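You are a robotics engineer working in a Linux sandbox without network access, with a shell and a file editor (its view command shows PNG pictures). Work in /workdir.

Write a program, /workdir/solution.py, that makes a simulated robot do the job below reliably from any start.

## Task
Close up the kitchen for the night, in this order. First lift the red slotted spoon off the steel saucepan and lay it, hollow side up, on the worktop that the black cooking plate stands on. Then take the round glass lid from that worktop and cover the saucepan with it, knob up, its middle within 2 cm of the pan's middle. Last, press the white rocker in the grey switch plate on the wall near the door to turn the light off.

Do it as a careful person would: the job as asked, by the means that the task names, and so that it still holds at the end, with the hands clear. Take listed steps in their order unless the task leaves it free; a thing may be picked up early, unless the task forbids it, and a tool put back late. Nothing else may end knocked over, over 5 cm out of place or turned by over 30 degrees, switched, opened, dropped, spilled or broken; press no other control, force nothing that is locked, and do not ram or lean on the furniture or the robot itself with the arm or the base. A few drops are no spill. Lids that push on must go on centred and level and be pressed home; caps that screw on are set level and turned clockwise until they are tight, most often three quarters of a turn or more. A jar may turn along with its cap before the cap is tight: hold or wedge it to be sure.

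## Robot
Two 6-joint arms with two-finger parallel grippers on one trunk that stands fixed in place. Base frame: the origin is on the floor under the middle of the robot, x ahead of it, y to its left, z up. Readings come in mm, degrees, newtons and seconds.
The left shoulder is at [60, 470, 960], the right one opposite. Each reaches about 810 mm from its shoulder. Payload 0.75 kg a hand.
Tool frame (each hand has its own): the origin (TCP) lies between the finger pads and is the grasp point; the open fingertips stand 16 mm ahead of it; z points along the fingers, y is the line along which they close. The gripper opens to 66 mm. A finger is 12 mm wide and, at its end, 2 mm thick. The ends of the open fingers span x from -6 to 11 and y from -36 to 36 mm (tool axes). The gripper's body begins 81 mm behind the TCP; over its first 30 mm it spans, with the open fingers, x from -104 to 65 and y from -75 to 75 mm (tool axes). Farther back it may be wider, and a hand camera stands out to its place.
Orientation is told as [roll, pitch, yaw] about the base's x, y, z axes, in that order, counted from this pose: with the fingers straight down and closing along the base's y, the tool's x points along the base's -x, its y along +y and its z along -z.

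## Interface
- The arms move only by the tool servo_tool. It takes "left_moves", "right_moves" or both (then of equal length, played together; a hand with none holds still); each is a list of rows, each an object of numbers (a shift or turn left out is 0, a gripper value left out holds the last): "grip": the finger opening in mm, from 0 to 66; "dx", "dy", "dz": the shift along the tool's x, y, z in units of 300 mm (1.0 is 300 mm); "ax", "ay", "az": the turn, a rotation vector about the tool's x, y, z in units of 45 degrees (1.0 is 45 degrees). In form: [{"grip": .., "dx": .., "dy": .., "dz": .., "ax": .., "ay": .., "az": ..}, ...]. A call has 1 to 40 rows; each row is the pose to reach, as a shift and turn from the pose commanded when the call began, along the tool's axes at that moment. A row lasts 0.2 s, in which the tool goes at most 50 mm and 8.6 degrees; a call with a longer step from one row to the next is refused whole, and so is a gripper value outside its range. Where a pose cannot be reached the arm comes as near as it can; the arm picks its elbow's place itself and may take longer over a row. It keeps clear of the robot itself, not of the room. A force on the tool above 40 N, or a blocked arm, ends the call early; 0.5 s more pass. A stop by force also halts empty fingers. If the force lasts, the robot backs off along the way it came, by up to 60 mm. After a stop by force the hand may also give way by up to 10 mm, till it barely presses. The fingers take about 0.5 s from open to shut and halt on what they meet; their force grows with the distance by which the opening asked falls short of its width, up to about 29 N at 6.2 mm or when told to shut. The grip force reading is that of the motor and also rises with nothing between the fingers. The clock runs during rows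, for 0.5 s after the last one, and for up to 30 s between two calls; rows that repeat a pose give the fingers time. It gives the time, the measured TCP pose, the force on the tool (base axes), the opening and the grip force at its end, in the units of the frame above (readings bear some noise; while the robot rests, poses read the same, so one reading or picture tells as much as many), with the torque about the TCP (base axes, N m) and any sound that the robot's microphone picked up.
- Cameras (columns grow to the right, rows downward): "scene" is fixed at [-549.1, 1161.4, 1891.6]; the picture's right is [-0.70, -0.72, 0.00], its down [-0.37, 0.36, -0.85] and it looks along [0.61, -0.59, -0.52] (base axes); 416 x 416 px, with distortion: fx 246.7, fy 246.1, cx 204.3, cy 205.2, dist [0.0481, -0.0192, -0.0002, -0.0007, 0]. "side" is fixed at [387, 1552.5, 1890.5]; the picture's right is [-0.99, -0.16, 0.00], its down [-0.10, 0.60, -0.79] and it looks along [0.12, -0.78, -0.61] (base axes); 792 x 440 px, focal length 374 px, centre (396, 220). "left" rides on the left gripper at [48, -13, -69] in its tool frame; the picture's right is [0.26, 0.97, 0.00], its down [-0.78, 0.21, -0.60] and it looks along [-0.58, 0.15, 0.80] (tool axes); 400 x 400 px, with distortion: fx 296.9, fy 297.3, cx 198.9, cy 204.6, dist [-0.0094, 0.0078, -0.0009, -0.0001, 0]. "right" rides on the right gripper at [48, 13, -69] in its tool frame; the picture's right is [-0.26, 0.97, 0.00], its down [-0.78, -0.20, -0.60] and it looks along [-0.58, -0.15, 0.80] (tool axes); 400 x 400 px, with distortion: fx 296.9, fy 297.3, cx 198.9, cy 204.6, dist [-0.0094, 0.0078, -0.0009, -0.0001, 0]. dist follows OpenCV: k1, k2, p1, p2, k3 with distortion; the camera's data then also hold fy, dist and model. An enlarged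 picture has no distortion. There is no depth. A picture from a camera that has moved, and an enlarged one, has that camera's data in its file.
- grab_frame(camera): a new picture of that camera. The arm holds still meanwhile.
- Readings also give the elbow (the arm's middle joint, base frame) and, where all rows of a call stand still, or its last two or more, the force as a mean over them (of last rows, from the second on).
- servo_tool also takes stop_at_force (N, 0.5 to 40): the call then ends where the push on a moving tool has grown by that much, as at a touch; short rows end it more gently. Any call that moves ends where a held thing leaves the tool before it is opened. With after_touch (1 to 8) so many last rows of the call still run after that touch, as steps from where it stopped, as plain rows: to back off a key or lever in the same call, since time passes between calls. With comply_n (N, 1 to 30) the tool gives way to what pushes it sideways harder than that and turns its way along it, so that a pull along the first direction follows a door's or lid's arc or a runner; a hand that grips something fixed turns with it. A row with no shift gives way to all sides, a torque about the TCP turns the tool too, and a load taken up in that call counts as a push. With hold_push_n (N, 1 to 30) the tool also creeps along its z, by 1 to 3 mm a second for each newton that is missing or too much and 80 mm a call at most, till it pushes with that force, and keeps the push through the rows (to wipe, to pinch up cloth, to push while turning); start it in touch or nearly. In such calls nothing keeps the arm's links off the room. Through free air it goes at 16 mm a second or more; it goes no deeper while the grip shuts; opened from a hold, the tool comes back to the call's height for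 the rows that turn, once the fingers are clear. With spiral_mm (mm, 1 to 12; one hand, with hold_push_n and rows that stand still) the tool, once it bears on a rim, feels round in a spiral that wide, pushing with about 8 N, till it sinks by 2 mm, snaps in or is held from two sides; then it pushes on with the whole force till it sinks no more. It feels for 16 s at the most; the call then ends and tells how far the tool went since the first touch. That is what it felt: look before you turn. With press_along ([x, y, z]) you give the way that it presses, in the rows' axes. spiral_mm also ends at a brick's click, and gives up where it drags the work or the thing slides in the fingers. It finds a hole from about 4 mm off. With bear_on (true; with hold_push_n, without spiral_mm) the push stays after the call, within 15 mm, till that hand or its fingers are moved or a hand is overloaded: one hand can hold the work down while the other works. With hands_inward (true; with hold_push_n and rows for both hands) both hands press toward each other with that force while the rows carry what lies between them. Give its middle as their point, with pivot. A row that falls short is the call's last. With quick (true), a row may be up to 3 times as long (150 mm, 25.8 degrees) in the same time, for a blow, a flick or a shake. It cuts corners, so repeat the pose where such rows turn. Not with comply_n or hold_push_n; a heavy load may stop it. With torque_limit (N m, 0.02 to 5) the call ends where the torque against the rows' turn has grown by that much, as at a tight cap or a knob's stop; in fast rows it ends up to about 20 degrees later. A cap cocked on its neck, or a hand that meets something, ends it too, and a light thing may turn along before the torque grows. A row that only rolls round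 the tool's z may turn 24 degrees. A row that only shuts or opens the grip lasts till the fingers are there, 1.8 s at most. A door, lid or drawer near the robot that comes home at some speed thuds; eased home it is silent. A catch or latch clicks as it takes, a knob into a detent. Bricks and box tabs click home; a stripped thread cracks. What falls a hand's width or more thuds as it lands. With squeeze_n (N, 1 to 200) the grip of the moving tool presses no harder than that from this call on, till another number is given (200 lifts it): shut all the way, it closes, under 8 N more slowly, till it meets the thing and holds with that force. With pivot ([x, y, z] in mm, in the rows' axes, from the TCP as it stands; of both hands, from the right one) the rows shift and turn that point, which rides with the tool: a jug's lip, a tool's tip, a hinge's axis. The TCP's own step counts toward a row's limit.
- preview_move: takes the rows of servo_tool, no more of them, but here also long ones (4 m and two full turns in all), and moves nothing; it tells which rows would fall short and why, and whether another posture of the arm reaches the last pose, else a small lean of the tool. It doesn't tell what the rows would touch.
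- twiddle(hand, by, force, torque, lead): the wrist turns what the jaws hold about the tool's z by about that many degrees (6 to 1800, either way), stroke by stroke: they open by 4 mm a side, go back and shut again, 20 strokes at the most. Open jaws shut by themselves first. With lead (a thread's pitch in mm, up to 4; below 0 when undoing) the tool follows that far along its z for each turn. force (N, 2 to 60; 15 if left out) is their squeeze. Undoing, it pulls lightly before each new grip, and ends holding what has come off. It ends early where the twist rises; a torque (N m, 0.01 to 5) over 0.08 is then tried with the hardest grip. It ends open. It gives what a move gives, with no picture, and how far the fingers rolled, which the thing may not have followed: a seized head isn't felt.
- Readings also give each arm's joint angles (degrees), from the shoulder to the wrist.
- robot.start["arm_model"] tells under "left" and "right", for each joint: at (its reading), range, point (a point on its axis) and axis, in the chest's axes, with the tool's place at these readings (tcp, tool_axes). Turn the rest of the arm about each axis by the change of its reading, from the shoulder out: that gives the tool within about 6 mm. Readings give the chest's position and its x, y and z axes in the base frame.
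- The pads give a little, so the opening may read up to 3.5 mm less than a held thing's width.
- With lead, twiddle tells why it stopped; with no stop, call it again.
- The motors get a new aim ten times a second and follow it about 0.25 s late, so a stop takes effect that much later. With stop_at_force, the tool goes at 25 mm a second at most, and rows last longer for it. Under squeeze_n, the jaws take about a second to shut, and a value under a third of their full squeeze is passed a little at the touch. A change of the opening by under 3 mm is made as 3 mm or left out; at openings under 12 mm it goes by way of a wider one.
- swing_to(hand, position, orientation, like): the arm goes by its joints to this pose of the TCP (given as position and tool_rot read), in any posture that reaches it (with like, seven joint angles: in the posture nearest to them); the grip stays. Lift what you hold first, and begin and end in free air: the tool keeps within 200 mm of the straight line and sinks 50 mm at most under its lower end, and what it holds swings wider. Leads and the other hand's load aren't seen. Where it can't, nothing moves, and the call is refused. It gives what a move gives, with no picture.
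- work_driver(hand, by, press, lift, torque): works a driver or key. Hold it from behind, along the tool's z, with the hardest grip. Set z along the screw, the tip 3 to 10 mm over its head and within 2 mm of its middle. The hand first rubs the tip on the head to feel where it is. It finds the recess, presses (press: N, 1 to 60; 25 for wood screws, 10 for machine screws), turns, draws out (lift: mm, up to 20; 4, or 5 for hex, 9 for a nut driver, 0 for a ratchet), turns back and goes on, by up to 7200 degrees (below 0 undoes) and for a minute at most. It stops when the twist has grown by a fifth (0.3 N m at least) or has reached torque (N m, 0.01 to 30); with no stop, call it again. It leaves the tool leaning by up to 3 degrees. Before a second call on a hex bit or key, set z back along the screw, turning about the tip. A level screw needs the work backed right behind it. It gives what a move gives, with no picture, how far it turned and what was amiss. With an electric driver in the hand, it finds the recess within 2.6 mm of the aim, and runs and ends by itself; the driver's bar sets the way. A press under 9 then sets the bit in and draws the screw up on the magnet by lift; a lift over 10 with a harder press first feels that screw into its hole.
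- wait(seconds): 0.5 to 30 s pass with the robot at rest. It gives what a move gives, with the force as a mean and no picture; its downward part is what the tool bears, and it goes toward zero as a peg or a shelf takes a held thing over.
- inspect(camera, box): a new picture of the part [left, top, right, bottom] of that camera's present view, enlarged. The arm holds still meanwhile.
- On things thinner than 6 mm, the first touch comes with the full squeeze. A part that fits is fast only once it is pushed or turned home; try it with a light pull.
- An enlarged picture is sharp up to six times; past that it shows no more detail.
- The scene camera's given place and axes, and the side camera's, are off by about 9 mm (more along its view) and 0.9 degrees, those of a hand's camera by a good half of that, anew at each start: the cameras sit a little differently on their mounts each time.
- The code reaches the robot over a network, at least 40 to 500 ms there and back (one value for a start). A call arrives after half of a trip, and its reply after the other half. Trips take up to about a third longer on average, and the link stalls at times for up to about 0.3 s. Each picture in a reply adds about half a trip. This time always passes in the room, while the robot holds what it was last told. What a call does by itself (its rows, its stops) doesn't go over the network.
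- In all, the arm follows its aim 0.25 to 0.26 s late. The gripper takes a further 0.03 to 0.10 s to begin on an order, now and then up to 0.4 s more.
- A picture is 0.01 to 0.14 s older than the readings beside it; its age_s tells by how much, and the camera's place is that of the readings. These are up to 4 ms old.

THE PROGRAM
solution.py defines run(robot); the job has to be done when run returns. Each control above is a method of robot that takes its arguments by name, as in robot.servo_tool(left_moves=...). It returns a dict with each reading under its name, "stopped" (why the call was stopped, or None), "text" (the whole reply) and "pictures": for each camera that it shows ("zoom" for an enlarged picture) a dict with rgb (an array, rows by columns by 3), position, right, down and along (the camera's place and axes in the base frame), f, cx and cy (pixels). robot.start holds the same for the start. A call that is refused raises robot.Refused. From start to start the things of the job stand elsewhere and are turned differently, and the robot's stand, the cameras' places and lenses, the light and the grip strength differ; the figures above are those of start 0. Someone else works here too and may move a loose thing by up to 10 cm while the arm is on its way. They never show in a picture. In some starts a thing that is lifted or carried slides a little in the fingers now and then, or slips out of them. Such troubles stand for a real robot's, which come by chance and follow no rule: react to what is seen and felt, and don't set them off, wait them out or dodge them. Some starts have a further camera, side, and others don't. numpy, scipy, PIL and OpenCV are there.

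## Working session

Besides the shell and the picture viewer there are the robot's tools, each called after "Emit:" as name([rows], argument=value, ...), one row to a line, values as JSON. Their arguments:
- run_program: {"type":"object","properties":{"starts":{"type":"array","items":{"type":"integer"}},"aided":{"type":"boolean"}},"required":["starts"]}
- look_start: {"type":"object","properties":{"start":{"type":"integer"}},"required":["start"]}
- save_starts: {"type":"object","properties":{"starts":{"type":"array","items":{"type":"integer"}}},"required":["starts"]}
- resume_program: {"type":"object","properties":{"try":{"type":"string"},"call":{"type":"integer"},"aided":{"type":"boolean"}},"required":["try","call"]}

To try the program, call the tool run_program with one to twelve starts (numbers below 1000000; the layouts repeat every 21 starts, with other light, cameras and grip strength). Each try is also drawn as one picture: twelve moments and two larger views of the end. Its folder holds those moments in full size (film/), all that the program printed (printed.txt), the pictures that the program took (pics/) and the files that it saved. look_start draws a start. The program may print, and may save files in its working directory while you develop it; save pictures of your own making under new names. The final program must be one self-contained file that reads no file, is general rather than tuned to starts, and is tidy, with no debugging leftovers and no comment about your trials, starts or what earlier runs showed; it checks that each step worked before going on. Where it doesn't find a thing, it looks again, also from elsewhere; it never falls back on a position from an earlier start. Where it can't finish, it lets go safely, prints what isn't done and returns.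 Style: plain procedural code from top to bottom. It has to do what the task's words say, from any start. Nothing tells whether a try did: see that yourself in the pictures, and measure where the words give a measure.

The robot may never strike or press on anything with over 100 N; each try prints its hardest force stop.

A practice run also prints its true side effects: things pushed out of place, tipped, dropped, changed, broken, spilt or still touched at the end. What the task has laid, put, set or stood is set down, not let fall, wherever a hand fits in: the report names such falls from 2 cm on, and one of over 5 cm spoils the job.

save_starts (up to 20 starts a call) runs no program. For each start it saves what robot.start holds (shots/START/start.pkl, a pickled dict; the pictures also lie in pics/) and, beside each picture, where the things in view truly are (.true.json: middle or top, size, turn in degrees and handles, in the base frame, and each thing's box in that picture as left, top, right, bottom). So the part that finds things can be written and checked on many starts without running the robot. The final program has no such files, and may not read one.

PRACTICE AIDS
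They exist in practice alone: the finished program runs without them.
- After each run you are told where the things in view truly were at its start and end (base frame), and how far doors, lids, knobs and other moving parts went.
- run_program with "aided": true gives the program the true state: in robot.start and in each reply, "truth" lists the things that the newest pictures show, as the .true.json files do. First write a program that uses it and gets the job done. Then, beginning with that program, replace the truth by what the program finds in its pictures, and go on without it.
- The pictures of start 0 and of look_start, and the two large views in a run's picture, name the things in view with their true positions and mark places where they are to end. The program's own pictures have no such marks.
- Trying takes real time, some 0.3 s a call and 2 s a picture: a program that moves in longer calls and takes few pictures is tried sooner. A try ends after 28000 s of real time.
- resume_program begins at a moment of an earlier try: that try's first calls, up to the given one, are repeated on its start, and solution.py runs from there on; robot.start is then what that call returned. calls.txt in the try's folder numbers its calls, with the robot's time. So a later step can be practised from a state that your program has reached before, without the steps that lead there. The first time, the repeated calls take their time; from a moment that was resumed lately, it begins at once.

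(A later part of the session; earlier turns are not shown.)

```bash
cd /workdir && ls && wc -l src/*.py && cat build.sh && cat src/00_head.py src/10_arm.py
```

```text
build.sh
dev
pics
runs
shots
solution.py
src
start0
   83 src/00_head.py
  185 src/10_arm.py
   48 src/20_shapes.py
  248 src/30_see.py
  165 src/40_find.py
  221 src/50_plan.py
  240 src/60_task.py
  132 src/70_switch.py
 1322 total
#!/bin/bash
cd /workdir; cat src/*.py > /tmp/sol.py
if [ "$1" = final ]; then cp /tmp/sol.py solution.py; else cat /tmp/sol.py dev/tail.py $1 > solution.py; fi
python3 -c "import ast;ast.parse(open('/workdir/solution.py').read())" && wc -l /tmp/sol.py
"""Closes the kitchen for the night: spoon off the pan, lid on the pan, light off.

The left arm surveys the worktop with its hand camera, fits its own joint offsets to what it sees,
and moves the spoon and the lid. The right arm finds the wall switch and presses it.
Units are mm and degrees. A pose is a pair (position, rotation matrix).
"""
import math

import cv2
import numpy as np
from scipy.optimize import least_squares

UP = np.array([0.0, 0.0, 1.0])
DOWN = np.diag([-1.0, 1.0, -1.0])
WORKTOP = 910.0
PLATE_TOP = WORKTOP + 65
# Height of each thing's origin at rest: the pan's rim, the lid's band, the spoon's shaft on the pan.
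REST = {'pan': PLATE_TOP + 89, 'lid': WORKTOP + 9, 'spoon': PLATE_TOP + 99.5}
LID_SEAT = 6.0
# The heights at which they can lie level: on the worktop, on the cooking plate, on the pan.
LEVELS = {'lid': [WORKTOP + 9, PLATE_TOP + 9, REST['pan'] + LID_SEAT], 'spoon': [WORKTOP + 9, PLATE_TOP + 9, REST['spoon']]}
KNOB = np.array([0.0, 0.0, 43.0])


# ---------------------------------------------------------------- geometry

def turn(axis, deg):
    i, j = [(1, 2), (2, 0), (0, 1)]['xyz'.index(axis)]
    R = np.eye(3)
    R[i, i] = R[j, j] = math.cos(math.radians(deg))
    R[j, i] = math.sin(math.radians(deg))
    R[i, j] = -R[j, i]
    return R


def spin(vector):
    return cv2.Rodrigues(np.radians(np.array(vector, float)))[0]


def turn_between(A, B):
    return np.degrees(cv2.Rodrigues(A.T @ B)[0][:, 0])


def unit(deg):
    return turn('z', deg)[:, 0]


def heading(vector):
    return math.degrees(math.atan2(vector[1], vector[0]))


def slant(R):
    return math.degrees(math.acos(np.clip(R[2, 2], -1, 1)))


def wrap(deg):
    return (deg + 180.0) % 360.0 - 180.0


def norm(vector):
    return np.linalg.norm(vector, axis=-1)


def within(pose, other):
    """The pose `other` in the frame of `pose`."""
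    return pose[1].T @ (other[0] - pose[0]), pose[1].T @ other[1]


def shifted(pose, by):
    return pose[0] + by[:3], pose[1] @ spin(by[3:])


def hand_for(pose, held):
    """The hand's pose that brings a thing, held so in the tool frame, to `pose`."""
    R = pose[1] @ held[1].T
    return pose[0] - R @ held[0], R


def tool_frame(azimuth, tilt, roll=0):
    """Fingers leaning from straight down by `tilt` toward `azimuth`."""
    return turn('z', azimuth) @ turn('y', -tilt) @ DOWN @ turn('z', roll)


# ---------------------------------------------------------------- arm kinematics and motion

HAND = np.array([[0.0, 0, 1], [0, 1, 0], [-1, 0, 0]])
# How far the joints trail their aim after a move down, after a move up, and just after a stop.
LAG = [[0.2, 1.7, 0, 0.8, 0.2, 0.5, 0.2], [-0.2, 0.3, 0, -0.1, -0.2, -0.3, -0.2], [0] * 7]


def make_arm(robot, side):
    start = robot.start
    model = start['arm_model'][side]
    points, at = np.array(model['point']), model['at']
    upper, fore = points[3] - points[1], points[5] - points[3]
    arm = dict(robot=robot, side=side, sign=model['axis'][0][2], range=np.array(model['range']),
               shoulder=points[1] + start['chest position'],
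               upper=norm(upper), fore=norm(fore), hand=norm(model['tcp'] - points[5]),
               lean=math.degrees(math.atan2(upper[0], upper[2])) - at[1],
               bend=math.degrees(math.atan2(-fore[2], fore[0])) - at[1] - at[3],
               off=np.zeros(7), mount=np.zeros(6), lag=np.array(LAG), way=np.full(7, 2), load=None)
    note(arm, start)
    arm['aim'] = arm['q'].copy()
    roll, pitch, yaw = start[side + '_tool_rot']
    hand = np.array(start[side + '_position']), turn('z', yaw) @ turn('y', pitch) @ turn('x', roll) @ DOWN
    picture = start['pictures'][side]
    arm['eye'], arm['axes'] = within(hand, (np.array(picture['position']), axes_of(picture)))
    return arm


def note(arm, reply):
    arm['q'] = np.array(reply[arm['side'] + '_joint angles'], float)
    arm['width'] = reply[arm['side'] + '_gripper_width']
    arm['force'] = np.array(reply[arm['side'] + '_ft_force'], float)
    arm['heard'] = str(reply.get('heard'))


def fk(arm, q):
    """The tool's position and rotation, the elbow and the wrist."""
    base = turn('z', arm['sign'] * q[0])
    elbow = arm['shoulder'] + arm['upper'] * (base @ turn('y', q[1] + arm['lean']))[:, 2]
    fore = base @ turn('y', q[1] + q[3] + arm['bend'])
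    wrist = elbow + arm['fore'] * fore[:, 0]
    R = fore @ turn('x', arm['sign'] * q[4]) @ turn('y', q[5]) @ turn('x', arm['sign'] * q[6]) @ HAND
    return wrist + arm['hand'] * R[:, 2], R, elbow, wrist


def ik(arm, p, R, margin=1.5):
    """All elbow-up postures that reach a pose with this margin to the joints' limits."""
    wrist = p - arm['hand'] * R[:, 2] - arm['shoulder']
    a, b, d, found = arm['upper'], arm['fore'], norm(wrist), []
    if not 60 < d < a + b - 1:
        return found
    for back in (0, 1):
        azimuth = wrap(heading(wrist) + 180 * back)
        out = norm(wrist[:2]) * (1 - 2 * back)
        lean = math.atan2(out, wrist[2]) - math.acos((a * a + d * d - b * b) / (2 * a * d))
        dip = math.degrees(math.atan2(a * math.cos(lean) - wrist[2], out - a * math.sin(lean)))
        M = (turn('z', azimuth) @ turn('y', dip)).T @ R @ HAND.T
        raised = math.degrees(lean) - arm['lean']
        for f in (1, -1):
            q = np.array([arm['sign'] * azimuth, raised, 0, wrap(dip - arm['bend'] - raised),
                          arm['sign'] * heading([-f * M[2, 0], f * M[1, 0]]),
                          f * math.degrees(math.acos(np.clip(M[0, 0], -1, 1))),
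                          arm['sign'] * heading([f * M[0, 2], f * M[0, 1]])])
            read = q - arm['off']
            if np.delete((read >= arm['range'][:, 0] + margin) & (read <= arm['range'][:, 1] - margin), 2).all():
                found.append(q)
    return found


def joints(arm):
    return arm['q'] + arm['off']


def pose_of(arm):
    return fk(arm, joints(arm))[:2]


def nearest(arm, p, R, like, most=360):
    found = [q for q in ik(arm, p, R) if abs(q - like).max() < most]
    return min(found, key=lambda q: abs(q - like).max(), default=None)


def blend(arm, a, b, step=25.0):
    """Postures evenly between two."""
    count = math.ceil(max(1, norm(fk(arm, b)[0] - fk(arm, a)[0]) / step, abs(b - a).max() * 4 / step))
    return [a + (b - a) * (k + 1) / count for k in range(count)]


def line(arm, q, p, R=None, step=10.0):
    """Postures that take the tool straight to a pose, or None."""
    start, A = fk(arm, q)[:2]
    twist = np.zeros(3) if R is None else turn_between(A, R)
    count = math.ceil(max(1, norm(p - start) / step, norm(twist) * 5 / step))
    path = []
    for share in np.arange(1, count + 1) / count:
        q = nearest(arm, start + (p - start) * share, A @ spin(twist * share), q, 30)
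        if q is None:
            return None
        path.append(q)
    return path


def send(arm, aims, **options):
    """Plays joint aims as rows of servo_tool. Tells why the arm stopped early, if it did."""
    fine = []
    for last, aim in zip([arm['aim']] + aims, aims):
        for count in range(1, 200):
            part = [last + (aim - last) * k / count for k in range(count + 1)]
            ends = [fk(arm, q) for q in part]
            if all(norm(b[0] - a[0]) < 44 and norm(turn_between(a[1], b[1])) < 7.5 for a, b in zip(ends, ends[1:])):
                break
        fine += part[1:]
    while fine:
        rows, batch, fine = [], fine[:40], fine[40:]
        for aim in batch:
            shift, R = within(fk(arm, arm['aim']), fk(arm, aim))
            values = np.r_[shift / 300, turn_between(np.eye(3), R) / 45]
            rows.append(dict(zip(('dx', 'dy', 'dz', 'ax', 'ay', 'az'), values.tolist())))
        reply = arm['robot'].servo_tool(**{arm['side'] + '_moves': rows}, **options)
        note(arm, reply)
        arm['aim'] = batch[-1]
        if reply['stopped'] or 'out of reach' in reply['text']:
            arm['aim'], arm['way'] = arm['q'].copy(), np.full(7, 2)
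            return reply['stopped'] or 'out of reach'
    return None


def swing(arm, goal):
    """Goes to a posture by the joints, as is needed where the wrist passes over the shoulder.

    Where the robot finds no way for the whole move, a part of it is made first.
    """
    share = 1.0
    for _ in range(20):
        q = goal + (arm['q'] - goal) * (1 - share)
        p, R = fk(arm, q)[:2]
        M = R @ DOWN
        angles = [heading([M[2, 2], M[2, 1]]), -math.degrees(math.asin(M[2, 0])), heading(M[:, 0])]
        try:
            reply = arm['robot'].swing_to(hand=arm['side'], position=p.tolist(), orientation=angles, like=q.tolist())
        except arm['robot'].Refused:
            share *= 0.62
            continue
        note(arm, reply)
        arm['aim'], arm['way'] = q, np.full(7, 2)
        if reply['stopped']:
            break
        if abs(arm['q'] - goal).max() < 4:
            return
        share = 1.0
    raise RuntimeError('the %s arm did not reach a posture' % arm['side'])


def follow(arm, path, learn=True, **options):
    """Moves through postures, aiming ahead by the lag that each joint has shown."""
    last, turned, lag, aims = arm['q'], arm['q'], arm['q'] - arm['aim'], []
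    for q in path:
        q = q - arm['off']
        way = np.where(q - last > 0.1, 1, np.where(q - last < -0.1, 0, arm['way']))
        turned = np.where(way != arm['way'], last, turned)
        lag = np.where(way != arm['way'], arm['lag'][way, range(7)], lag)
        last = np.where(abs(q - last) > 0.1, q, last)
        arm['way'] = way
        aims.append(q - np.clip(lag, -5, 5))
    stopped = send(arm, aims, **options)
    if learn and not stopped:
        for j in np.flatnonzero(abs(arm['q'] - turned) > 1.0):
            arm['lag'][arm['way'][j], j] = arm['q'][j] - arm['aim'][j]
    return stopped


def go(arm, path, close=2.0):
    """Follows a path through free air and corrects its end."""
    stopped = follow(arm, path)
    for _ in range(2):
        if stopped or norm(pose_of(arm)[0] - fk(arm, path[-1])[0]) < close:
            break
        stopped = follow(arm, path[-1:])
    return stopped


def grip(arm, width):
    rows = [{'grip': float(width)}] * 4
    note(arm, arm['robot'].servo_tool(**{arm['side'] + '_moves': rows}))
```

```bash
cd /workdir && cat src/20_shapes.py src/30_see.py
```

```text
# ---------------------------------------------------------------- shapes

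def ring(radius, z, stretch=1.0, x=0.0, slope=0.0, count=64):
    a = np.linspace(0, 2 * np.pi, count, endpoint=False)
    along = stretch * radius * np.cos(a)
    return np.c_[x + along, radius * np.sin(a), z + slope * along]


def rod(*sections):
    """A bar along x, from oval sections (x, z, half width, half height)."""
    a = np.linspace(0, 2 * np.pi, 12, endpoint=False)
    return np.vstack([np.c_[np.full(12, x), b * np.cos(a), z + c * np.sin(a)] for x, z, b, c in sections])


def block(xs, ys, zs):
    return np.stack(np.meshgrid(xs, ys, zs, indexing='ij'), -1).reshape(-1, 3).astype(float)


def finger(width, side, back):
    """One finger in the tool frame, from its tip to z = back."""
    k = 17.2 - back
    corners = [(5, 0, 17.2), (5, 1.8, 17.2), (5 + 0.31 * k, 0.077 * k, back), (5 + 0.21 * k, 1.8 + 0.414 * k, back)]
    return np.array([[2.7 + s * x, side * (width / 2 + 0.4 + y), z] for s in (1, -1) for x, y, z in corners])


# A shape is a list of convex parts: its points, the channel that shows its outline, and whether
# that channel rises (1) or falls (-1) outward, or may do either (0).
BOWL = np.r_[ring(33, 7.1, 1.45, 111.7, 0.12, 32), ring(17, -2, 1.45, 111.7, 0.12, 16)] @ turn('x', -9).T
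ROCKER = block([-22, 22], [-28.3, 28.3], [0])
SHAPES = {
    'pan': [(ring(88.4, 0), 'grey', 0), (ring(83, -5.5), 'grey', 0)],
    'handle': [(rod((110, -8, 10, 3), (170, -8, 11.4, 3)), 'grey', 0),
               (rod((170, -8, 11.4, 3), (250, 1, 13, 3)), 'grey', 0)],
    'lid': [(np.r_[ring(18.8, 38), ring(19.9, 43.9), ring(18.2, 46), ring(11, 48.5)], 'grey', 1),
            (np.r_[ring(88.7, -3), ring(89.9, 0.3)], 'grey', 0),
            (ring(79.2, 0), 'grey', 0)],
    'spoon': [(rod((-43, -0.6, 4.7, 3.9), (59, 2, 4.1, 3.9)), 'red', -1),
              (BOWL, 'red', -1),
              (rod((-163, -4.3, 7.5, 5), (-152, -4.3, 12, 7), (-134, -4.3, 13, 9), (-43.4, -1.1, 8.3, 6.2)), 'grey', 0)],
    'rocker': [(ROCKER, 'grey', -1)],
    'switch': [(ROCKER @ turn('x', 7).T, 'grey', 0), (block([-42.3, 42.3], [-42.3, 42.3], [-7.5]), 'grey', 0)],
}
# From the hand that holds it, the lid shows its knob from the side, its stem and the lower edge of its skirt.
HELD_SHAPES = {'spoon': SHAPES['spoon'],
               'lid': [(np.r_[ring(18.1, 37.5), ring(20.3, 42), ring(20, 46.2), ring(11, 48.8)], 'grey', 1),
                       (np.r_[ring(11.5, 22.2), ring(8.8, 32)], 'grey', 1), SHAPES['lid'][1], (ring(79.2, -9), 'grey', -1)]}


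# ---------------------------------------------------------------- fitting shapes to pictures

def axes_of(picture):
    U, _, V = np.linalg.svd(np.array([picture['right'], picture['down'], picture['along']], float).T)
    return U @ V


def look(arm):
    """A picture of the hand's camera without distortion, with its edge maps and the arm's joints."""
    picture = arm['robot'].grab_frame(camera=arm['side'])['pictures'][arm['side']]
    K = np.array([[picture['f'], 0, picture['cx']], [0, picture.get('fy', picture['f']), picture['cy']], [0, 0, 1.0]])
    size = picture['rgb'].shape[1::-1]
    maps = cv2.initUndistortRectifyMap(K, np.array(picture.get('dist', np.zeros(5)), float), None, K, size, cv2.CV_32FC1)
    rgb = cv2.remap(picture['rgb'].astype(np.float32), *maps, cv2.INTER_LINEAR, borderMode=cv2.BORDER_REPLICATE)
    rgb = cv2.GaussianBlur(rgb, (0, 0), 0.7)
    red = (rgb[..., 0] - rgb[..., 1]) / (rgb[..., 0] + rgb[..., 1] + 40)
    R = axes_of(picture) @ arm['axes'].T
    q = nearest(arm, picture['position'] - R @ arm['eye'], R, arm['q'], 3)
    view = dict(arm=arm, q=arm['q'] if q is None else q, width=arm['width'], K=K, size=size, rgb=rgb,
                grey=np.log(rgb.mean(2) + 25), red=2 * (red - np.median(red)), hidden=np.zeros(red.shape, bool))
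    for name in ('grey', 'red'):
        soft = cv2.GaussianBlur(view[name], (0, 0), 1.3)
        slope = np.dstack(np.gradient(soft)[::-1])
        view[name + ' slope'] = slope / np.sqrt((slope ** 2).sum(2, keepdims=True) + 0.02 ** 2)
    return view


def without_fingers(view, grow=4):
    masks = [cover(view, eye_of(view['arm']), finger(view['width'], side, -58), grow) for side in (1, -1)]
    return dict(view, hidden=view['hidden'] | masks[0] | masks[1])


def eye_of(arm):
    """The camera's place and axes in the tool frame."""
    return arm['eye'] + arm['mount'][:3], spin(arm['mount'][3:]) @ arm['axes']


def camera_of(view):
    p, R = fk(view['arm'], view['q'] + view['arm']['off'])[:2]
    eye, axes = eye_of(view['arm'])
    return p + R @ eye, R @ axes


def project(view, camera, points):
    d = (points - camera[0]) @ camera[1]
    depth = np.maximum(d[..., 2:], 1.0)
    return d[..., :2] / depth * np.diag(view['K'])[:2] + view['K'][:2, 2], d[..., 2]


def sample(image, uv):
    uv = np.clip(uv, -9, 9999).astype(np.float32)
    return cv2.remap(image, uv[..., 0], uv[..., 1], cv2.INTER_LINEAR, borderMode=cv2.BORDER_REPLICATE)


def pixel(view, uv):
    """Row and column indices of places in a picture, and which of them are in plain sight."""
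    inside = ((uv > 4) & (uv < np.array(view['size']) - 5)).all(-1)
    at = np.where(inside[..., None], uv + 0.5, 0).astype(int)
    at = at[..., 1], at[..., 0]
    return at, inside & ~view['hidden'][at]


def hull_of(view, camera, cloud):
    uv, depth = project(view, camera, cloud)
    front = np.flatnonzero(depth > 6)
    if len(front) < 3:
        return front[:0], uv[:0], depth[:0]
    order = front[cv2.convexHull(uv[front].astype(np.float32), returnPoints=False)[:, 0]]
    return order, uv[order], depth[order]


def cover(view, camera, cloud, grow=0):
    mask = np.zeros(view['grey'].shape, np.uint8)
    uv = hull_of(view, camera, cloud)[1]
    if len(uv):
        cv2.fillConvexPoly(mask, np.round(uv).astype(np.int32), 1)
    return cv2.dilate(mask, np.ones((2 * grow + 1,) * 2, np.uint8)) > 0


def outline(view, camera, cloud, gap=5.0):
    """Points on the silhouette of a convex part, their pixels and the outward normals there."""
    order, uv, depth = hull_of(view, camera, cloud)
    if len(order) < 3:
        return np.zeros((0, 3)), np.zeros((0, 2)), np.zeros((0, 2))
    side = np.roll(uv, -1, 0) - uv
    length = norm(side) + 1e-9
    ends = np.cumsum(length)
    count = int(np.clip(ends[-1] / gap, 8, 1500))
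    at = (np.arange(count) + 0.5) * ends[-1] / count
    k = np.searchsorted(ends, at)
    nxt = (k + 1) % len(order)
    t = (at - ends[k] + length[k]) / length[k]
    pixels = uv[k] + side[k] * t[:, None]
    t = t * depth[k] / (t * depth[k] + (1 - t) * depth[nxt])
    points = cloud[order[k]] + (cloud[order[nxt]] - cloud[order[k]]) * t[:, None]
    return points, pixels, side[k][:, ::-1] * [1, -1] / length[k][:, None]


def find_edges(image, uv, normals, reach, sign):
    """For each point the best edge along its normal: the distance to it, and its strength."""
    t = np.arange(-reach - 1.5, reach + 1.6, 0.5)
    spots = uv[:, None] + t[None, :, None] * normals[:, None]
    aside = (normals[:, ::-1] * [1, -1])[:, None]
    profile = sum(sample(image, spots + k * aside) for k in (-1.5, 0, 1.5)) / 3
    slope = (profile[:, 4:] - profile[:, :-4]) / 2
    slope = slope * sign if sign else abs(slope)
    a, b, c = slope[:, :-2], slope[:, 1:-1], slope[:, 2:]
    t = t[3:-3]
    worth = np.where((b >= a) & (b > c) & (b > 0), np.sqrt(abs(b)) * np.exp(-0.5 * (t / reach) ** 2), 0)
    pick = (np.arange(len(uv)), worth.argmax(1))
    a, b, c = a[pick], b[pick], c[pick]
    shift = t[pick[1]] + 0.25 * np.clip((a - c) / np.minimum(a - 2 * b + c, -1e-9), -1, 1)
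    return shift, np.where(worth[pick] > 0, b, 0)


def match(view, camera, shape, reach):
    """Pairs the outline of a shape with edges: model points, their edges' planes and which were found."""
    points, planes, found, parts = [np.zeros((0, 3))], [np.zeros((0, 3))], [np.zeros(0, bool)], [np.zeros(0, int)]
    for number, (cloud, channel, sign) in enumerate(shape):
        spots, uv, normals = outline(view, camera, cloud)
        seen = pixel(view, uv)[1]
        if not seen.any():
            continue
        spots, uv, normals = spots[seen], uv[seen], normals[seen]
        depth = project(view, camera, spots)[1]
        slack = np.maximum(1, 200 / depth)
        shift, strength = find_edges(view[channel], uv, normals, reach * min(np.median(slack), 3), sign)
        lines = np.c_[normals, -(normals * uv).sum(1) - shift]
        points.append(spots)
        planes.append(lines @ view['K'] / (depth * slack)[:, None])
        found.append(strength > 0.015)
        parts.append(np.full(len(spots), number))
    return [np.concatenate(each) for each in (points, planes, found, parts)]


def track(view, camera, shape, start, prior, spread, reaches=(5, 4, 3, 2.5, 2, 2)):
    """Pulls a pose onto the picture's edges, held to `prior` by `spread` (mm and degrees)."""
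    by = np.r_[start[0] - prior[0], turn_between(prior[1], start[1])]
    hold = 1 / np.array(spread, float) ** 2
    for reach in reaches:
        points, planes, found, parts = match(view, within(shifted(prior, by), camera), shape, reach)
        pull = planes @ camera[1].T
        for _ in range(3):
            pose = shifted(prior, by)
            miss = ((points @ pose[1].T + pose[0] - camera[0]) * pull).sum(1)
            weight = found / (1 + (miss * 3 / reach) ** 2) / 2
            J = np.c_[pull, np.radians(np.cross(points, pull @ pose[1]))]
            by = by - np.linalg.solve(J.T @ (J * weight[:, None]) + np.diag(hold), J.T @ (weight * miss) + hold * by)
    good = found & (abs(miss) < 1.0)
    shares = np.bincount(parts, good, len(shape)) / (np.bincount(parts, minlength=len(shape)) + 3.0)
    return dict(pose=shifted(prior, by), shares=shares, count=good.sum(), points=points[good], planes=planes[good])


def rate(view, camera, shape, places, R):
    """How well the edges of a picture fit a shape at each of many places, up to 1."""
    origins = ((places - camera[0]) @ camera[1]).astype(np.float32)[:, None]
    focal, middle = np.diag(view['K'])[:2].astype(np.float32), view['K'][:2, 2].astype(np.float32)
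    total, weight = np.zeros(len(places)), 12.0
    for cloud, channel, sign in shape:
        points, uv, normals = outline(view, within((places.mean(0), R), camera), cloud, 3)
        keep = np.flatnonzero((abs(uv - middle) < middle + 30).all(1))
        keep = keep[np.linspace(0, len(keep) - 1, min(len(keep), 24)).astype(int)]
        d = origins + (points[keep] @ R.T @ camera[1]).astype(np.float32)
        at, seen = pixel(view, d[..., :2] / np.maximum(d[..., 2:], 1) * focal + middle)
        slope = view[channel + ' slope'][at]
        across = (slope * normals[keep].astype(np.float32)).sum(-1)
        fit = sign * across * abs(across) if sign else 2 * across ** 2 - (slope ** 2).sum(-1)
        total += (fit * seen).sum(1)
        weight = weight + 0.8 * seen.sum(1)
    return total / weight


def best_fit(view, camera, shape, places, turns, spread, about=np.zeros(3)):
    """The best of the poses that put the shape's point `about` at one of the places, refined."""
    if not len(places):
        return None
    scores = np.array([rate(view, camera, shape, places - R @ about, R) for R in turns])
    best = None
    for _ in range(3):
        i, j = np.unravel_index(scores.argmax(), scores.shape)
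        start = places[j] - turns[i] @ about, turns[i]
        fit = track(view, camera, shape, start, start, spread)
        fit['score'] = rate(view, camera, shape, fit['pose'][0][None], fit['pose'][1])[0]
        if best is None or fit['score'] > best['score']:
            best = fit
        scores[:, norm(places - places[j]) < 14] = -1
    return best


def under_pixels(view, camera, mask, normal, levels):
    """Where the rays through a mask's pixels meet the planes at these levels along `normal`."""
    rows, columns = np.nonzero(mask[::3, ::3])
    rays = np.c_[3 * columns, 3 * rows, np.ones(len(rows))] @ np.linalg.inv(view['K']).T @ camera[1].T
    depth = (np.array(levels, float)[:, None] - camera[0] @ normal) / (rays @ normal + 1e-9)
    return (camera[0] + rays * depth[..., None])[(depth > 60) & (depth < 900)]


def fit_mount(arm, views):
    """Finds the camera's true place on the hand from the dark fingers in its pictures."""
    view = dict(views[0], grey=np.max([each['grey'] for each in views], 0))
    camera = arm['eye'], arm['axes']
    shape = [(finger(view['width'], side, -22), 'grey', 1) for side in (1, -1)]
    points, _, normals = map(np.vstack, zip(*[outline(view, camera, part[0]) for part in shape]))
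    shifts = block(*[np.arange(-12, 13, 1.5)] * 3)
    uv = project(view, camera, points + shifts[:, None])[0]
    soft = cv2.GaussianBlur(view['grey'], (0, 0), 2)
    start = shifts[(sample(soft, uv + 4 * normals) - sample(soft, uv - 4 * normals)).mean(1).argmax()], np.eye(3)
    fit = track(view, camera, shape, start, start, [3, 3, 3, 0.01, 0.01, 0.01], (4, 3, 2, 1.5, 1))
    arm['mount'] = arm['seat'] = np.r_[-fit['pose'][0], 0, 0, 0]


def sighting(view, fit, doubt):
    """Boils a fit down to six linear conditions on the thing's pose in the camera's frame.

    The fit's distance is doubted by `doubt` mm, and its tilt in proportion.
    """
    p, R = within(camera_of(view), fit['pose'])
    planes, points = fit['planes'], fit['points']
    tilting = np.radians(np.cross(points @ R.T, planes))
    Q = np.linalg.qr(np.c_[planes, tilting])[0]
    panning = np.radians(np.cross(points @ R.T + p, planes))
    play = Q.T @ np.c_[planes, 0.25 * panning, doubt * planes @ p / norm(p), doubt / 5 * tilting]
    terms = (planes[:, :, None] * np.c_[points, np.ones(len(points))][:, None]).reshape(-1, 12)
    return view, np.linalg.solve(np.linalg.cholesky(2 * np.eye(6) + play @ play.T), Q.T @ terms)


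def calibrate(arm, things):
    """Fits the joints' offsets, the camera's mount and the things' poses to all sightings."""
    free = [0, 1, 3, 4, 5, 6]
    spread = np.concatenate([[2, 2, 2, 3, 3, 3, 1.2, 1, 1.2, 0.5, 0.5, 0.5]] + [thing['spread'] for thing in things])

    def misses(x):
        by = (x * spread).reshape(-1, 6)
        arm['off'][free], arm['mount'] = by[0], arm['seat'] + by[1]
        out = []
        for thing, change in zip(things, by[2:]):
            thing['pose'] = shifted(thing['prior'], change)
            for view, rows in thing['sightings']:
                p, R = within(camera_of(view), thing['pose'])
                out.append(rows @ np.c_[R, p].ravel())
        return np.array(out)

    x, weights = np.zeros(len(spread)), 1.0
    for lenience in (300, 100, 30, 15, 15):
        x = least_squares(lambda x: np.r_[x, (misses(x) * weights).ravel()], x, method='lm', ftol=1e-5).x
        weights = 1 / np.sqrt(1 + norm(misses(x))[:, None] ** 2 / lenience)
```

```bash
cd /workdir && cat src/40_find.py src/50_plan.py
```

```text
# ---------------------------------------------------------------- finding the things

def plain_view(view, name):
    """The view without the fingers, a held lid's dark and steel parts, or a spoon in the way."""
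    view = without_fingers(view)
    arm = view['arm']
    if name != 'spoon':
        view['hidden'] |= cv2.dilate(view['red'], np.ones((5, 5))) > 0.4
    if name == 'pan' and arm['load'] and arm['load'][0] == 'lid':
        camera = within(arm['load'][1], eye_of(arm))
        view['hidden'] |= cover(view, camera, np.r_[ring(12, 18), ring(21, 40), ring(19, 48)], 3)
        view['hidden'] |= (cover(view, camera, np.r_[ring(91, 1), ring(91, -3), ring(81, -9)], 3)
                           & ~(cover(view, camera, ring(76, 2)) & cover(view, camera, ring(76, -9))))
    return view


def trusted(fit, score=0.4, count=30):
    return fit is not None and fit['score'] > score and fit['count'] >= count


def find_anywhere(view, name, heights):
    """Searches a whole picture for a thing at any of these heights."""
    view, camera = plain_view(view, name), camera_of(view)
    turns, about, seeds, spread = [np.eye(3)], np.zeros(3), ~view['hidden'], [30, 30, 20, 5, 5, 0.01]
    if name == 'lid':
        about, seeds = KNOB, seeds & (view['grey'] < np.median(view['grey']))
    if name == 'spoon':
        about, seeds = BOWL[:32].mean(0), cv2.GaussianBlur(view['red'], (0, 0), 5) > 0.35
        turns, spread = [turn('z', yaw) for yaw in range(0, 360, 4)], [30, 30, 20, 10, 5, 10]
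    places = under_pixels(view, camera, seeds, UP, np.array(heights) + about[2])
    fit = best_fit(view, camera, SHAPES[name], places, turns, spread, about)
    return fit if trusted(fit, 0.47, 45) and fit['score'] * fit['count'] > 32 else None


def grounded(view, name, pose):
    """Slides a level thing along the line of sight to the height of what it rests on."""
    (p, R), eye = pose, camera_of(view)[0]
    z = min(LEVELS[name], key=lambda z: abs(z - p[2]))
    if abs(z - p[2]) > 15 or abs(R[2, 0]) > 0.09 or name == 'lid' and slant(R) > 5:
        return pose
    return eye + (p - eye) * (z - eye[2]) / (p[2] - eye[2]), R


def find_near(view, name, pose, span, spread=(8, 8, 3, 1, 1), beside=()):
    """Searches a picture for a thing within `span` of a pose, along with any parts that lie beside it."""
    view, camera = plain_view(view, name), camera_of(view)
    step = max(1.5, span / 14, norm(pose[0] - camera[0]) / 150)
    across = np.arange(-(span // step), span // step + 1) * step
    places = pose[0] + block(across, across, across[abs(across) < 2 * spread[2]])
    turns, spread = [pose[1]], np.r_[spread, 0.01]
    if name == 'spoon':
        turns, spread[3:] = [turn('z', yaw) @ pose[1] for yaw in range(-6, 7, 2)], (8, spread[4] + 1, 5)
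    return best_fit(view, camera, SHAPES[name] + list(beside), places, turns, spread)


def find_in_place(view, world, name):
    """The pose of a thing seen from close by, or None if it is not where it was.

    For a spoon on the pan, the pan's rim tells the distance better than the spoon itself.
    """
    fit = find_near(view, name, world[name], 12)
    if not trusted(fit):
        return None
    p, R = within(world[name], world['pan'])
    if name == 'spoon' and norm(p) < 70:
        rim = [(p + cloud @ R.T, channel, sign) for cloud, channel, sign in SHAPES['pan']]
        both = find_near(view, name, world[name], 12, beside=rim)
        if both['score'] > fit['score'] - 0.15:
            return both['pose']
    return fit['pose']


def find_held(view, name, held):
    """The pose of a held thing in the tool frame, or None where the picture doesn't tell.

    A wide swing about the pinch is believed only where it fits clearly better than a small one.
    """
    across = np.arange(-9, 9.1, 1.5)
    if name == 'lid':
        pinch, rolls, spread = KNOB, np.arange(-21, 21.1, 3), [4, 4, 4, 4, 4, 0.01]
    else:
        pinch, rolls, spread = -held[0] @ held[1] * [1, 0, 0] - 3 * UP, [0], [4, 2, 4, 15, 5, 3]
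    places = (held[0] + held[1] @ pinch) * [1, 0, 1] + block(across, [-1, 1], across)
    level, fits = np.cross([0, 1, 0], held[1][:, 2]), []
    for swings in (range(-6, 7, 2), range(-30, 31, 2)):
        turns = [turn('y', swing) @ spin(roll * level) @ held[1] for swing in swings for roll in rolls]
        fits.append(best_fit(without_fingers(view), eye_of(view['arm']), HELD_SHAPES[name], places, turns, spread, pinch))
    fit = fits[1] if fits[1]['score'] > fits[0]['score'] + 0.08 else fits[0]
    return fit['pose'] if trusted(fit, 0.36) else None


def with_handle(views, world):
    """The pan's pose, turned so that its x runs along its handle."""
    turns, scores = [turn('z', yaw) for yaw in np.arange(0, 360, 1.5)], 0
    for view in views:
        view, camera = without_fingers(view), camera_of(view)
        for cloud, _, _ in SHAPES['spoon']:
            view['hidden'] |= cover(view, within(world['spoon'], camera), cloud, 4)
        places = world['pan'][0] + block([-1, 1], [-1, 1], [0])
        scores = scores + np.array([max(rate(view, camera, SHAPES['handle'], places, R).max(), 0) for R in turns])
    return world['pan'][0], turns[np.argmax(scores)]


CELL = 4.0
CELLS = block(np.arange(150, 1000, CELL), np.arange(100, 1300, CELL), [WORKTOP]).reshape(213, 300, 3)


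def depth_in(mask):
    return CELL * cv2.distanceTransform(mask.astype(np.uint8), cv2.DIST_L2, 5)


def map_worktop(views, world):
    """Maps, for each cell of the worktop, the distance to the cooking plate and to anything but bare top."""
    votes = np.zeros((4,) + CELLS.shape[:2])
    for view in views:
        view, camera = without_fingers(view, 12), camera_of(view)
        view['hidden'] |= cover(view, within(world['pan'], camera), np.r_[ring(90, 0), ring(86, -89)], 6)
        for name, frame in (('spoon', 'spoon'), ('handle', 'pan')):
            for cloud, _, _ in SHAPES[name]:
                view['hidden'] |= cover(view, within(world[frame], camera), cloud, 8)
        at, seen = pixel(view, project(view, camera, CELLS)[0])
        rgb = cv2.GaussianBlur(view['rgb'], (0, 0), 1.5) + 10
        shade = rgb / np.median(rgb[view['grey'] > np.percentile(view['grey'], 65)], 0)
        dark = shade.mean(2) < 0.42
        tinted = np.ptp(shade, axis=2) > 0.25 * shade.mean(2)
        edged = cv2.dilate(norm(view['grey slope']), np.ones((3, 3))) > 0.62
        votes += np.array([seen, dark[at] & ~tinted[at], (dark | tinted | edged)[at], edged[at]]) * seen
    seen, (dark, taken, edged) = votes[0] > 0, votes[1:] / np.maximum(votes[0], 1)
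    from_lid, from_pan = ((CELLS - world[name][0])[..., :2] for name in ('lid', 'pan'))

    plate = ((dark > 0.5) | ~seen) & (norm(from_lid) > 100) & (norm(from_pan) < 330)
    plate = cv2.morphologyEx(plate.astype(np.uint8), cv2.MORPH_OPEN, np.ones((5, 5))) > 0
    under_pan = plate & (norm(from_pan) < 260) & (abs(from_pan[..., 1]) < 50)
    limit = min(world['lid'][0][0] - 80, CELLS[under_pan, 0].min(initial=np.inf) - 25)
    front = front_edge(edged, seen, world['lid'][0][1] - 120, limit)
    world['plate'] = depth_in(~plate | (front < 0))

    patches = cv2.connectedComponents(((taken >= 0.5) | ~seen).astype(np.uint8))[1]
    specks = np.bincount(patches.ravel())[patches] < 25
    bare = ((patches == 0) | specks) & (front > 0) & (from_pan[..., 1] > -60)
    fields = cv2.connectedComponents((depth_in(bare) > 10).astype(np.uint8))[1]
    by_lid = np.isin(fields, fields[(abs(norm(from_lid) - 115) < 12) & (fields > 0)])
    world['bare'] = depth_in(bare) * by_lid


def front_edge(edged, seen, middle, limit):
    """How far each cell lies behind the worktop's front edge, the last long line before x = limit."""
    x, y = CELLS[..., 0], CELLS[..., 1] - middle
    beside = seen & (abs(y) < 260)
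    lines = []
    for skew in np.radians(np.arange(-7, 7.1, 0.5)):
        row = ((x + skew * y)[beside] // CELL).astype(int)
        share = np.bincount(row, edged[beside]) / (np.bincount(row) + 15)
        lines += [(share[k], (k + 0.5) * CELL, skew) for k in range(min(len(share), int(limit // CELL)))]
    best = max(lines)[0]
    last = max(at for share, at, _ in lines if share >= 0.7 * best)
    _, at, skew = max(each for each in lines if last - 20 < each[1] <= last)
    return x + skew * y - at - CELL


def on_map(field, points):
    at = np.clip(np.round((points[..., :2] - CELLS[0, 0, :2]) / CELL).astype(int), 0, np.array(field.shape) - 1)
    return field[at[..., 0], at[..., 1]]


# ---------------------------------------------------------------- planning

# With the elbow bent less than this, the joints' friction alone reads as nearly the force limit.
STRETCHED = 55
# Things as balls (x, y, z, radius) in their own frames; the hand's include a margin.
BODY = [(35, 0, -100, 42), (48, -13, -75, 28), (-78, 0, -100, 40), (-85, 0, -135, 42), (0, 50, -100, 40),
        (0, -50, -100, 40), (0, 0, -150, 50), (0, 0, -200, 55)]
FINGER = [(2, 11, 6), (4, -5, 11), (9, -25, 18), (14, -52, 27)]
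TIPS = np.r_[finger(38, 1, -20), finger(38, -1, -20)]
BALLS = {'spoon': np.array([(x, 0, -3, 13) for x in range(-150, 70, 30)]
                           + [(x, y, 6, 16) for x, y in ((85, 0), (112, 18), (112, -18), (145, 0))], float),
         'lid': np.c_[ring(82, -1, count=20), np.full(20, 8.0)]}


def posts_of(arm, world, target=None):
    """What stands about, as upright prisms.

    Each has the ends of a stroke, a ring radius, half a width, its top, and whether the fingers may come to it.
    """
    prisms = {'pan': [(0, 0, 86, 3, 0), (0, 0, 0, 86, -84), (95, 245, 0, 14, 8)],
              'lid': [(0, 0, 0, 90, 5), (0, 0, 0, 50, 22), (0, 0, 0, 20, 49)],
              'spoon': [(-150, 70, 0, 13, 8), (95, 128, 0, 33, 19)]}
    posts = []
    for name in prisms:
        p, R = world[name]
        for a, b, around, half, top in [] if arm['load'] and arm['load'][0] == name else prisms[name]:
            top += p[2] + max(a * R[2, 0], b * R[2, 0])
            posts.append([*(p + a * R[:, 0])[:2], *((b - a) * R[:2, 0]), around, half, top, name == target])
    return np.array(posts)


def clearance(arm, world, posts, path, width, load=None):
    """The room that the forearm, the hand and its load have at each posture of a path."""
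    tool = np.array(BODY + [(0, side * (width / 2 + y), z, r) for y, z, r in FINGER for side in (1, -1)], float)
    if load:
        name, (p, R) = load
        tool = np.r_[tool, np.c_[p + BALLS[name][:, :3] @ R.T, BALLS[name][:, 3] + 20]]
    balls = []
    for q in path:
        p, R, elbow, wrist = fk(arm, q)
        balls += [np.c_[p + tool[:, :3] @ R.T, tool[:, 3]], np.c_[np.linspace(elbow, wrist, 5), np.full(5, 45)]]
    balls = np.vstack(balls)
    offset = balls[:, None, :2] - posts[:, :2]
    along = np.clip((offset * posts[:, 2:4]).sum(2) / (norm(posts[:, 2:4]) ** 2 + 1e-9), 0, 1)
    aside = abs(norm(offset - along[..., None] * posts[:, 2:4]) - posts[:, 4]) - posts[:, 5]
    aside = np.c_[aside, on_map(world['plate'], balls)]
    above = balls[:, 2:3] - np.r_[posts[:, 6], PLATE_TOP + 3]
    room = np.hypot(np.maximum(aside, 0), np.maximum(above, 0))
    room = np.where((balls[:, 3:] <= FINGER[-1][2]) & (np.r_[posts[:, 7], 0] > 0), np.inf, room).min(1)
    room = np.where(balls[:, 3] > 20, np.minimum(room, balls[:, 2] - WORKTOP), room) - balls[:, 3]
    return room.reshape(len(path), -1).min(1)


def inward(arm, p):
    return -unit(heading(p - arm['shoulder']))


def way_out(arm, q, direction, length):
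    """Postures that leave straight in a direction, then bend toward the shoulder as far as the reach needs."""
    p = fk(arm, q)[0]
    first = line(arm, q, p + 13 * direction, step=5)
    for pull in (0, 0.4, 0.8, 1.5) if first else ():
        rest = line(arm, first[-1], p + length * direction + pull * (length - 13) * inward(arm, p))
        if rest and strain(rest[-1]) < np.inf:
            return first + rest
    return None


def strain(q):
    """How awkward a posture of the left arm is."""
    if abs(q[0]) > 100 or q[3] < 25 or abs(q[4]) > 115 or q[5] < 14:
        return np.inf
    return 0.02 * abs(q[4]) + 0.2 * max(0, abs(q[6]) - 150) + 0.15 * max(0, 30 - q[5]) + 0.25 * max(0, 40 - q[3])


def choose(arm, world, target, options, width, graze=4):
    """The cheapest of the options (cost, hand pose) that the open hand can reach, lift from and back out of.

    The hand may use up `graze` mm of its margin.
    """
    posts, best, least = posts_of(arm, world, target), None, np.inf
    for cost, (p, R) in sorted(options, key=lambda option: option[0]):
        if cost >= least:
            break
        for q in ik(arm, p, R, 5):
            total = cost + strain(q) + 0.1 * max(0, abs(q[6] - arm['q'][6]) - 250)
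            if total >= least or clearance(arm, world, posts, [q], width)[0] < -graze:
                continue
            up, back = way_out(arm, q, UP, 40), way_out(arm, q, -R[:, 2], 55)
            if not up or not back:
                continue
            room = clearance(arm, world, posts, [q] + (up + back)[::-2], width).min()
            total += 0.2 * max(0, 15 - room) + max(0, -room)
            total += (0.2 if target == 'lid' else 0.1) * max(0, STRETCHED - min(each[3] for each in up + back))
            if room >= -graze and total < least:
                best, least = dict(q=q, pose=(p, R), up=up, back=back, cost=total), total
    return best


def raised(arm, q, height):
    """A posture with the same tool rotation at least this high, drawn in as far as the reach needs."""
    p, R = fk(arm, q)[:2]
    for pull in range(0, 300, 15):
        above = nearest(arm, np.r_[p[:2], max(p[2], height)] + pull * inward(arm, p), R, q, 75)
        if above is not None and above[3] > STRETCHED and above[5] > 10:
            return above
    return q


def route(arm, world, goal, need):
    """The lowest path to a posture that keeps this much room, or as much as its ends allow."""
    start, load = joints(arm), arm['load']
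    posts = posts_of(arm, world)
    routes = [[]]
    for height in (1060, 1120, 1180, 1240, 1300):
        first, last = raised(arm, start, height), raised(arm, goal, height)
        routes += [[first], [last], [first, last]]
    best, most = None, -np.inf
    for stops in routes:
        path = [start]
        for stop in stops + [goal]:
            path += blend(arm, path[-1], stop, 20 if load else 30)
        room = clearance(arm, world, posts, path, arm['width'], load)
        places = np.array([fk(arm, q)[0] for q in path])
        ramps = [room[end] - 3 + 0.2 * np.maximum(norm(places - places[end]) - 30, 0) for end in (0, -1)]
        spare = (room - np.minimum(np.minimum(*ramps), need)).min()
        if spare > most:
            best, most = path, spare
        if spare >= 0:
            break
    return [q for a, b in zip(best, best[1:]) for q in blend(arm, a, b, 8 if load and a[3] < STRETCHED else 31)]


def travel(arm, world, goal, close=np.inf):
    """Moves to a posture by a clear route; after a stop it goes on by a higher one."""
    for need in (25, 45, 65, 85, 85):
        if not go(arm, route(arm, world, goal, need), close):
            return
    raise RuntimeError('the arm was stopped on its way again and again')


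def viewpoint(arm, target, distance, roll, tilts, aside=0):
    """A posture from which the camera has the target above the fingers in its picture, or None."""
    ray = arm['axes'] @ [0, -0.22, 1]
    for away, tilt, _ in block(distance + np.arange(0, 181, 45), tilts, [0]):
        R = tool_frame(heading(target - arm['shoulder']) + aside, tilt, roll)
        p = target - R @ (arm['eye'] + away * ray)
        for q in ik(arm, p, R, 4):
            if strain(q) < np.inf and q[3] > 35 and p[2] > REST['pan'] + 110:
                return q
    return None


def spoon_grasps(world):
    """Options (cost, hand pose) for pinching the spoon by its handle; its flat shaft would roll."""
    p, R = world['spoon']
    level = turn('z', heading(R[:, 0])) @ turn('y', -math.degrees(math.asin(R[2, 0])))
    body, options = np.array(BODY), []
    for tilt, side, flip in block(range(-60, 61, 5), range(-42, 43, 6), [0, 180]):
        T = level @ turn('z', flip) @ turn('x', side) @ turn('y', -tilt) @ DOWN
        low = max(0, (body[:, 3] - body[:, :3] @ T[2]).max() - 8)
        for back, short, _ in block([49, 52, 58, 72, 86, 100, 120], [3, 8], [0]):
            grasp = p + R @ [-back, 0, -2.5]
            short = max(short, (WORKTOP + 1 - grasp[2] - (TIPS @ T[2]).min()) / -T[2, 2])
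            cost = max(0.05 * (back - 58), 55 - back) + 0.5 * short
            cost += max(0.03 * (20 - tilt), 0.1 * (tilt - 20)) + 0.15 * abs(side) + flip / 20 + 0.4 * low
            if short < 13:
                options.append((cost, (grasp - short * T[:, 2], T)))
    return options


def lid_grasps(arm, world):
    """Options (cost, hand pose) for taking the lid by its knob, at tilts that also reach the pan."""
    p, R = world['lid']
    seated, options = world['pan'][0] + LID_SEAT * UP + KNOB, []
    for tilt in range(20, 66, 5):
        plan = choose(arm, world, 'lid', knob_grasps(arm, seated, tilt - 4), 66)
        if plan:
            extra = plan['cost'] + 0.15 * tilt + 0.3 * max(0, tilt - 40)
            options += [(cost + extra, hand) for cost, hand in knob_grasps(arm, p + R @ KNOB, tilt)]
    return options


def knob_grasps(arm, knob, tilt):
    frames = {aside: tool_frame(heading(knob - arm['shoulder']) + aside, tilt) for aside in range(-45, 46, 15)}
    return [(0.05 * abs(aside), (knob - 2 * T[:, 2], T)) for aside, T in frames.items()]


def spoon_places(arm, world):
    """Options (cost, hand pose) for laying the held spoon, hollow side up, on bare worktop."""
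    held = arm['load'][1]
    spots = CELLS[::3, ::3][world['bare'][::3, ::3] > 20]
    options = []
    for yaw in range(0, 360, 8):
        R = turn('z', yaw)
        balls = spots[:, None] + BALLS['spoon'][:, :3] @ R.T
        room = np.minimum(on_map(world['bare'], balls), norm(balls[..., :2] - world['lid'][0][:2]) - 90)
        room = (room - BALLS['spoon'][:, 3]).min(1)
        swing = abs(wrap(yaw - heading((pose_of(arm)[1] @ held[1])[:, 0])))
        costs = 0.25 * np.maximum(55 - room, 0) + 0.01 * norm(spots - world['pan'][0]) + 0.02 * swing
        for dip in (0, 12, -12, 25, -25):
            p, T = hand_for((np.zeros(3), R @ turn('y', dip)), held)
            p[2] = max(2 - (TIPS @ T.T)[:, 2].min(), 9 - 3 * T[2, 2])
            reach = norm(spots + p - arm['hand'] * T[:, 2] - arm['shoulder']) < arm['upper'] + arm['fore'] - 5
            options += [(costs[k] + 0.7 * abs(dip), (spots[k] + p, T)) for k in np.flatnonzero(reach & (room > 8))]
    return options


def lid_places(arm, world, above):
    """Options (cost, hand pose) for holding the lid level this far above its seat on the pan."""
    held, seat = arm['load'][1], world['pan'][0] + (LID_SEAT + above) * UP
    radial = heading(seat - arm['shoulder'])
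    facing = heading(held[1][2])
    options = []
    for aside in range(-45, 46, 5):
        for dip in (0, -3, -6, -10):
            R = turn('z', radial + aside) @ turn('y', dip) @ turn('z', -facing)
            options.append((0.05 * abs(aside) + 2 * abs(dip), hand_for((seat, R), held)))
    return options
```

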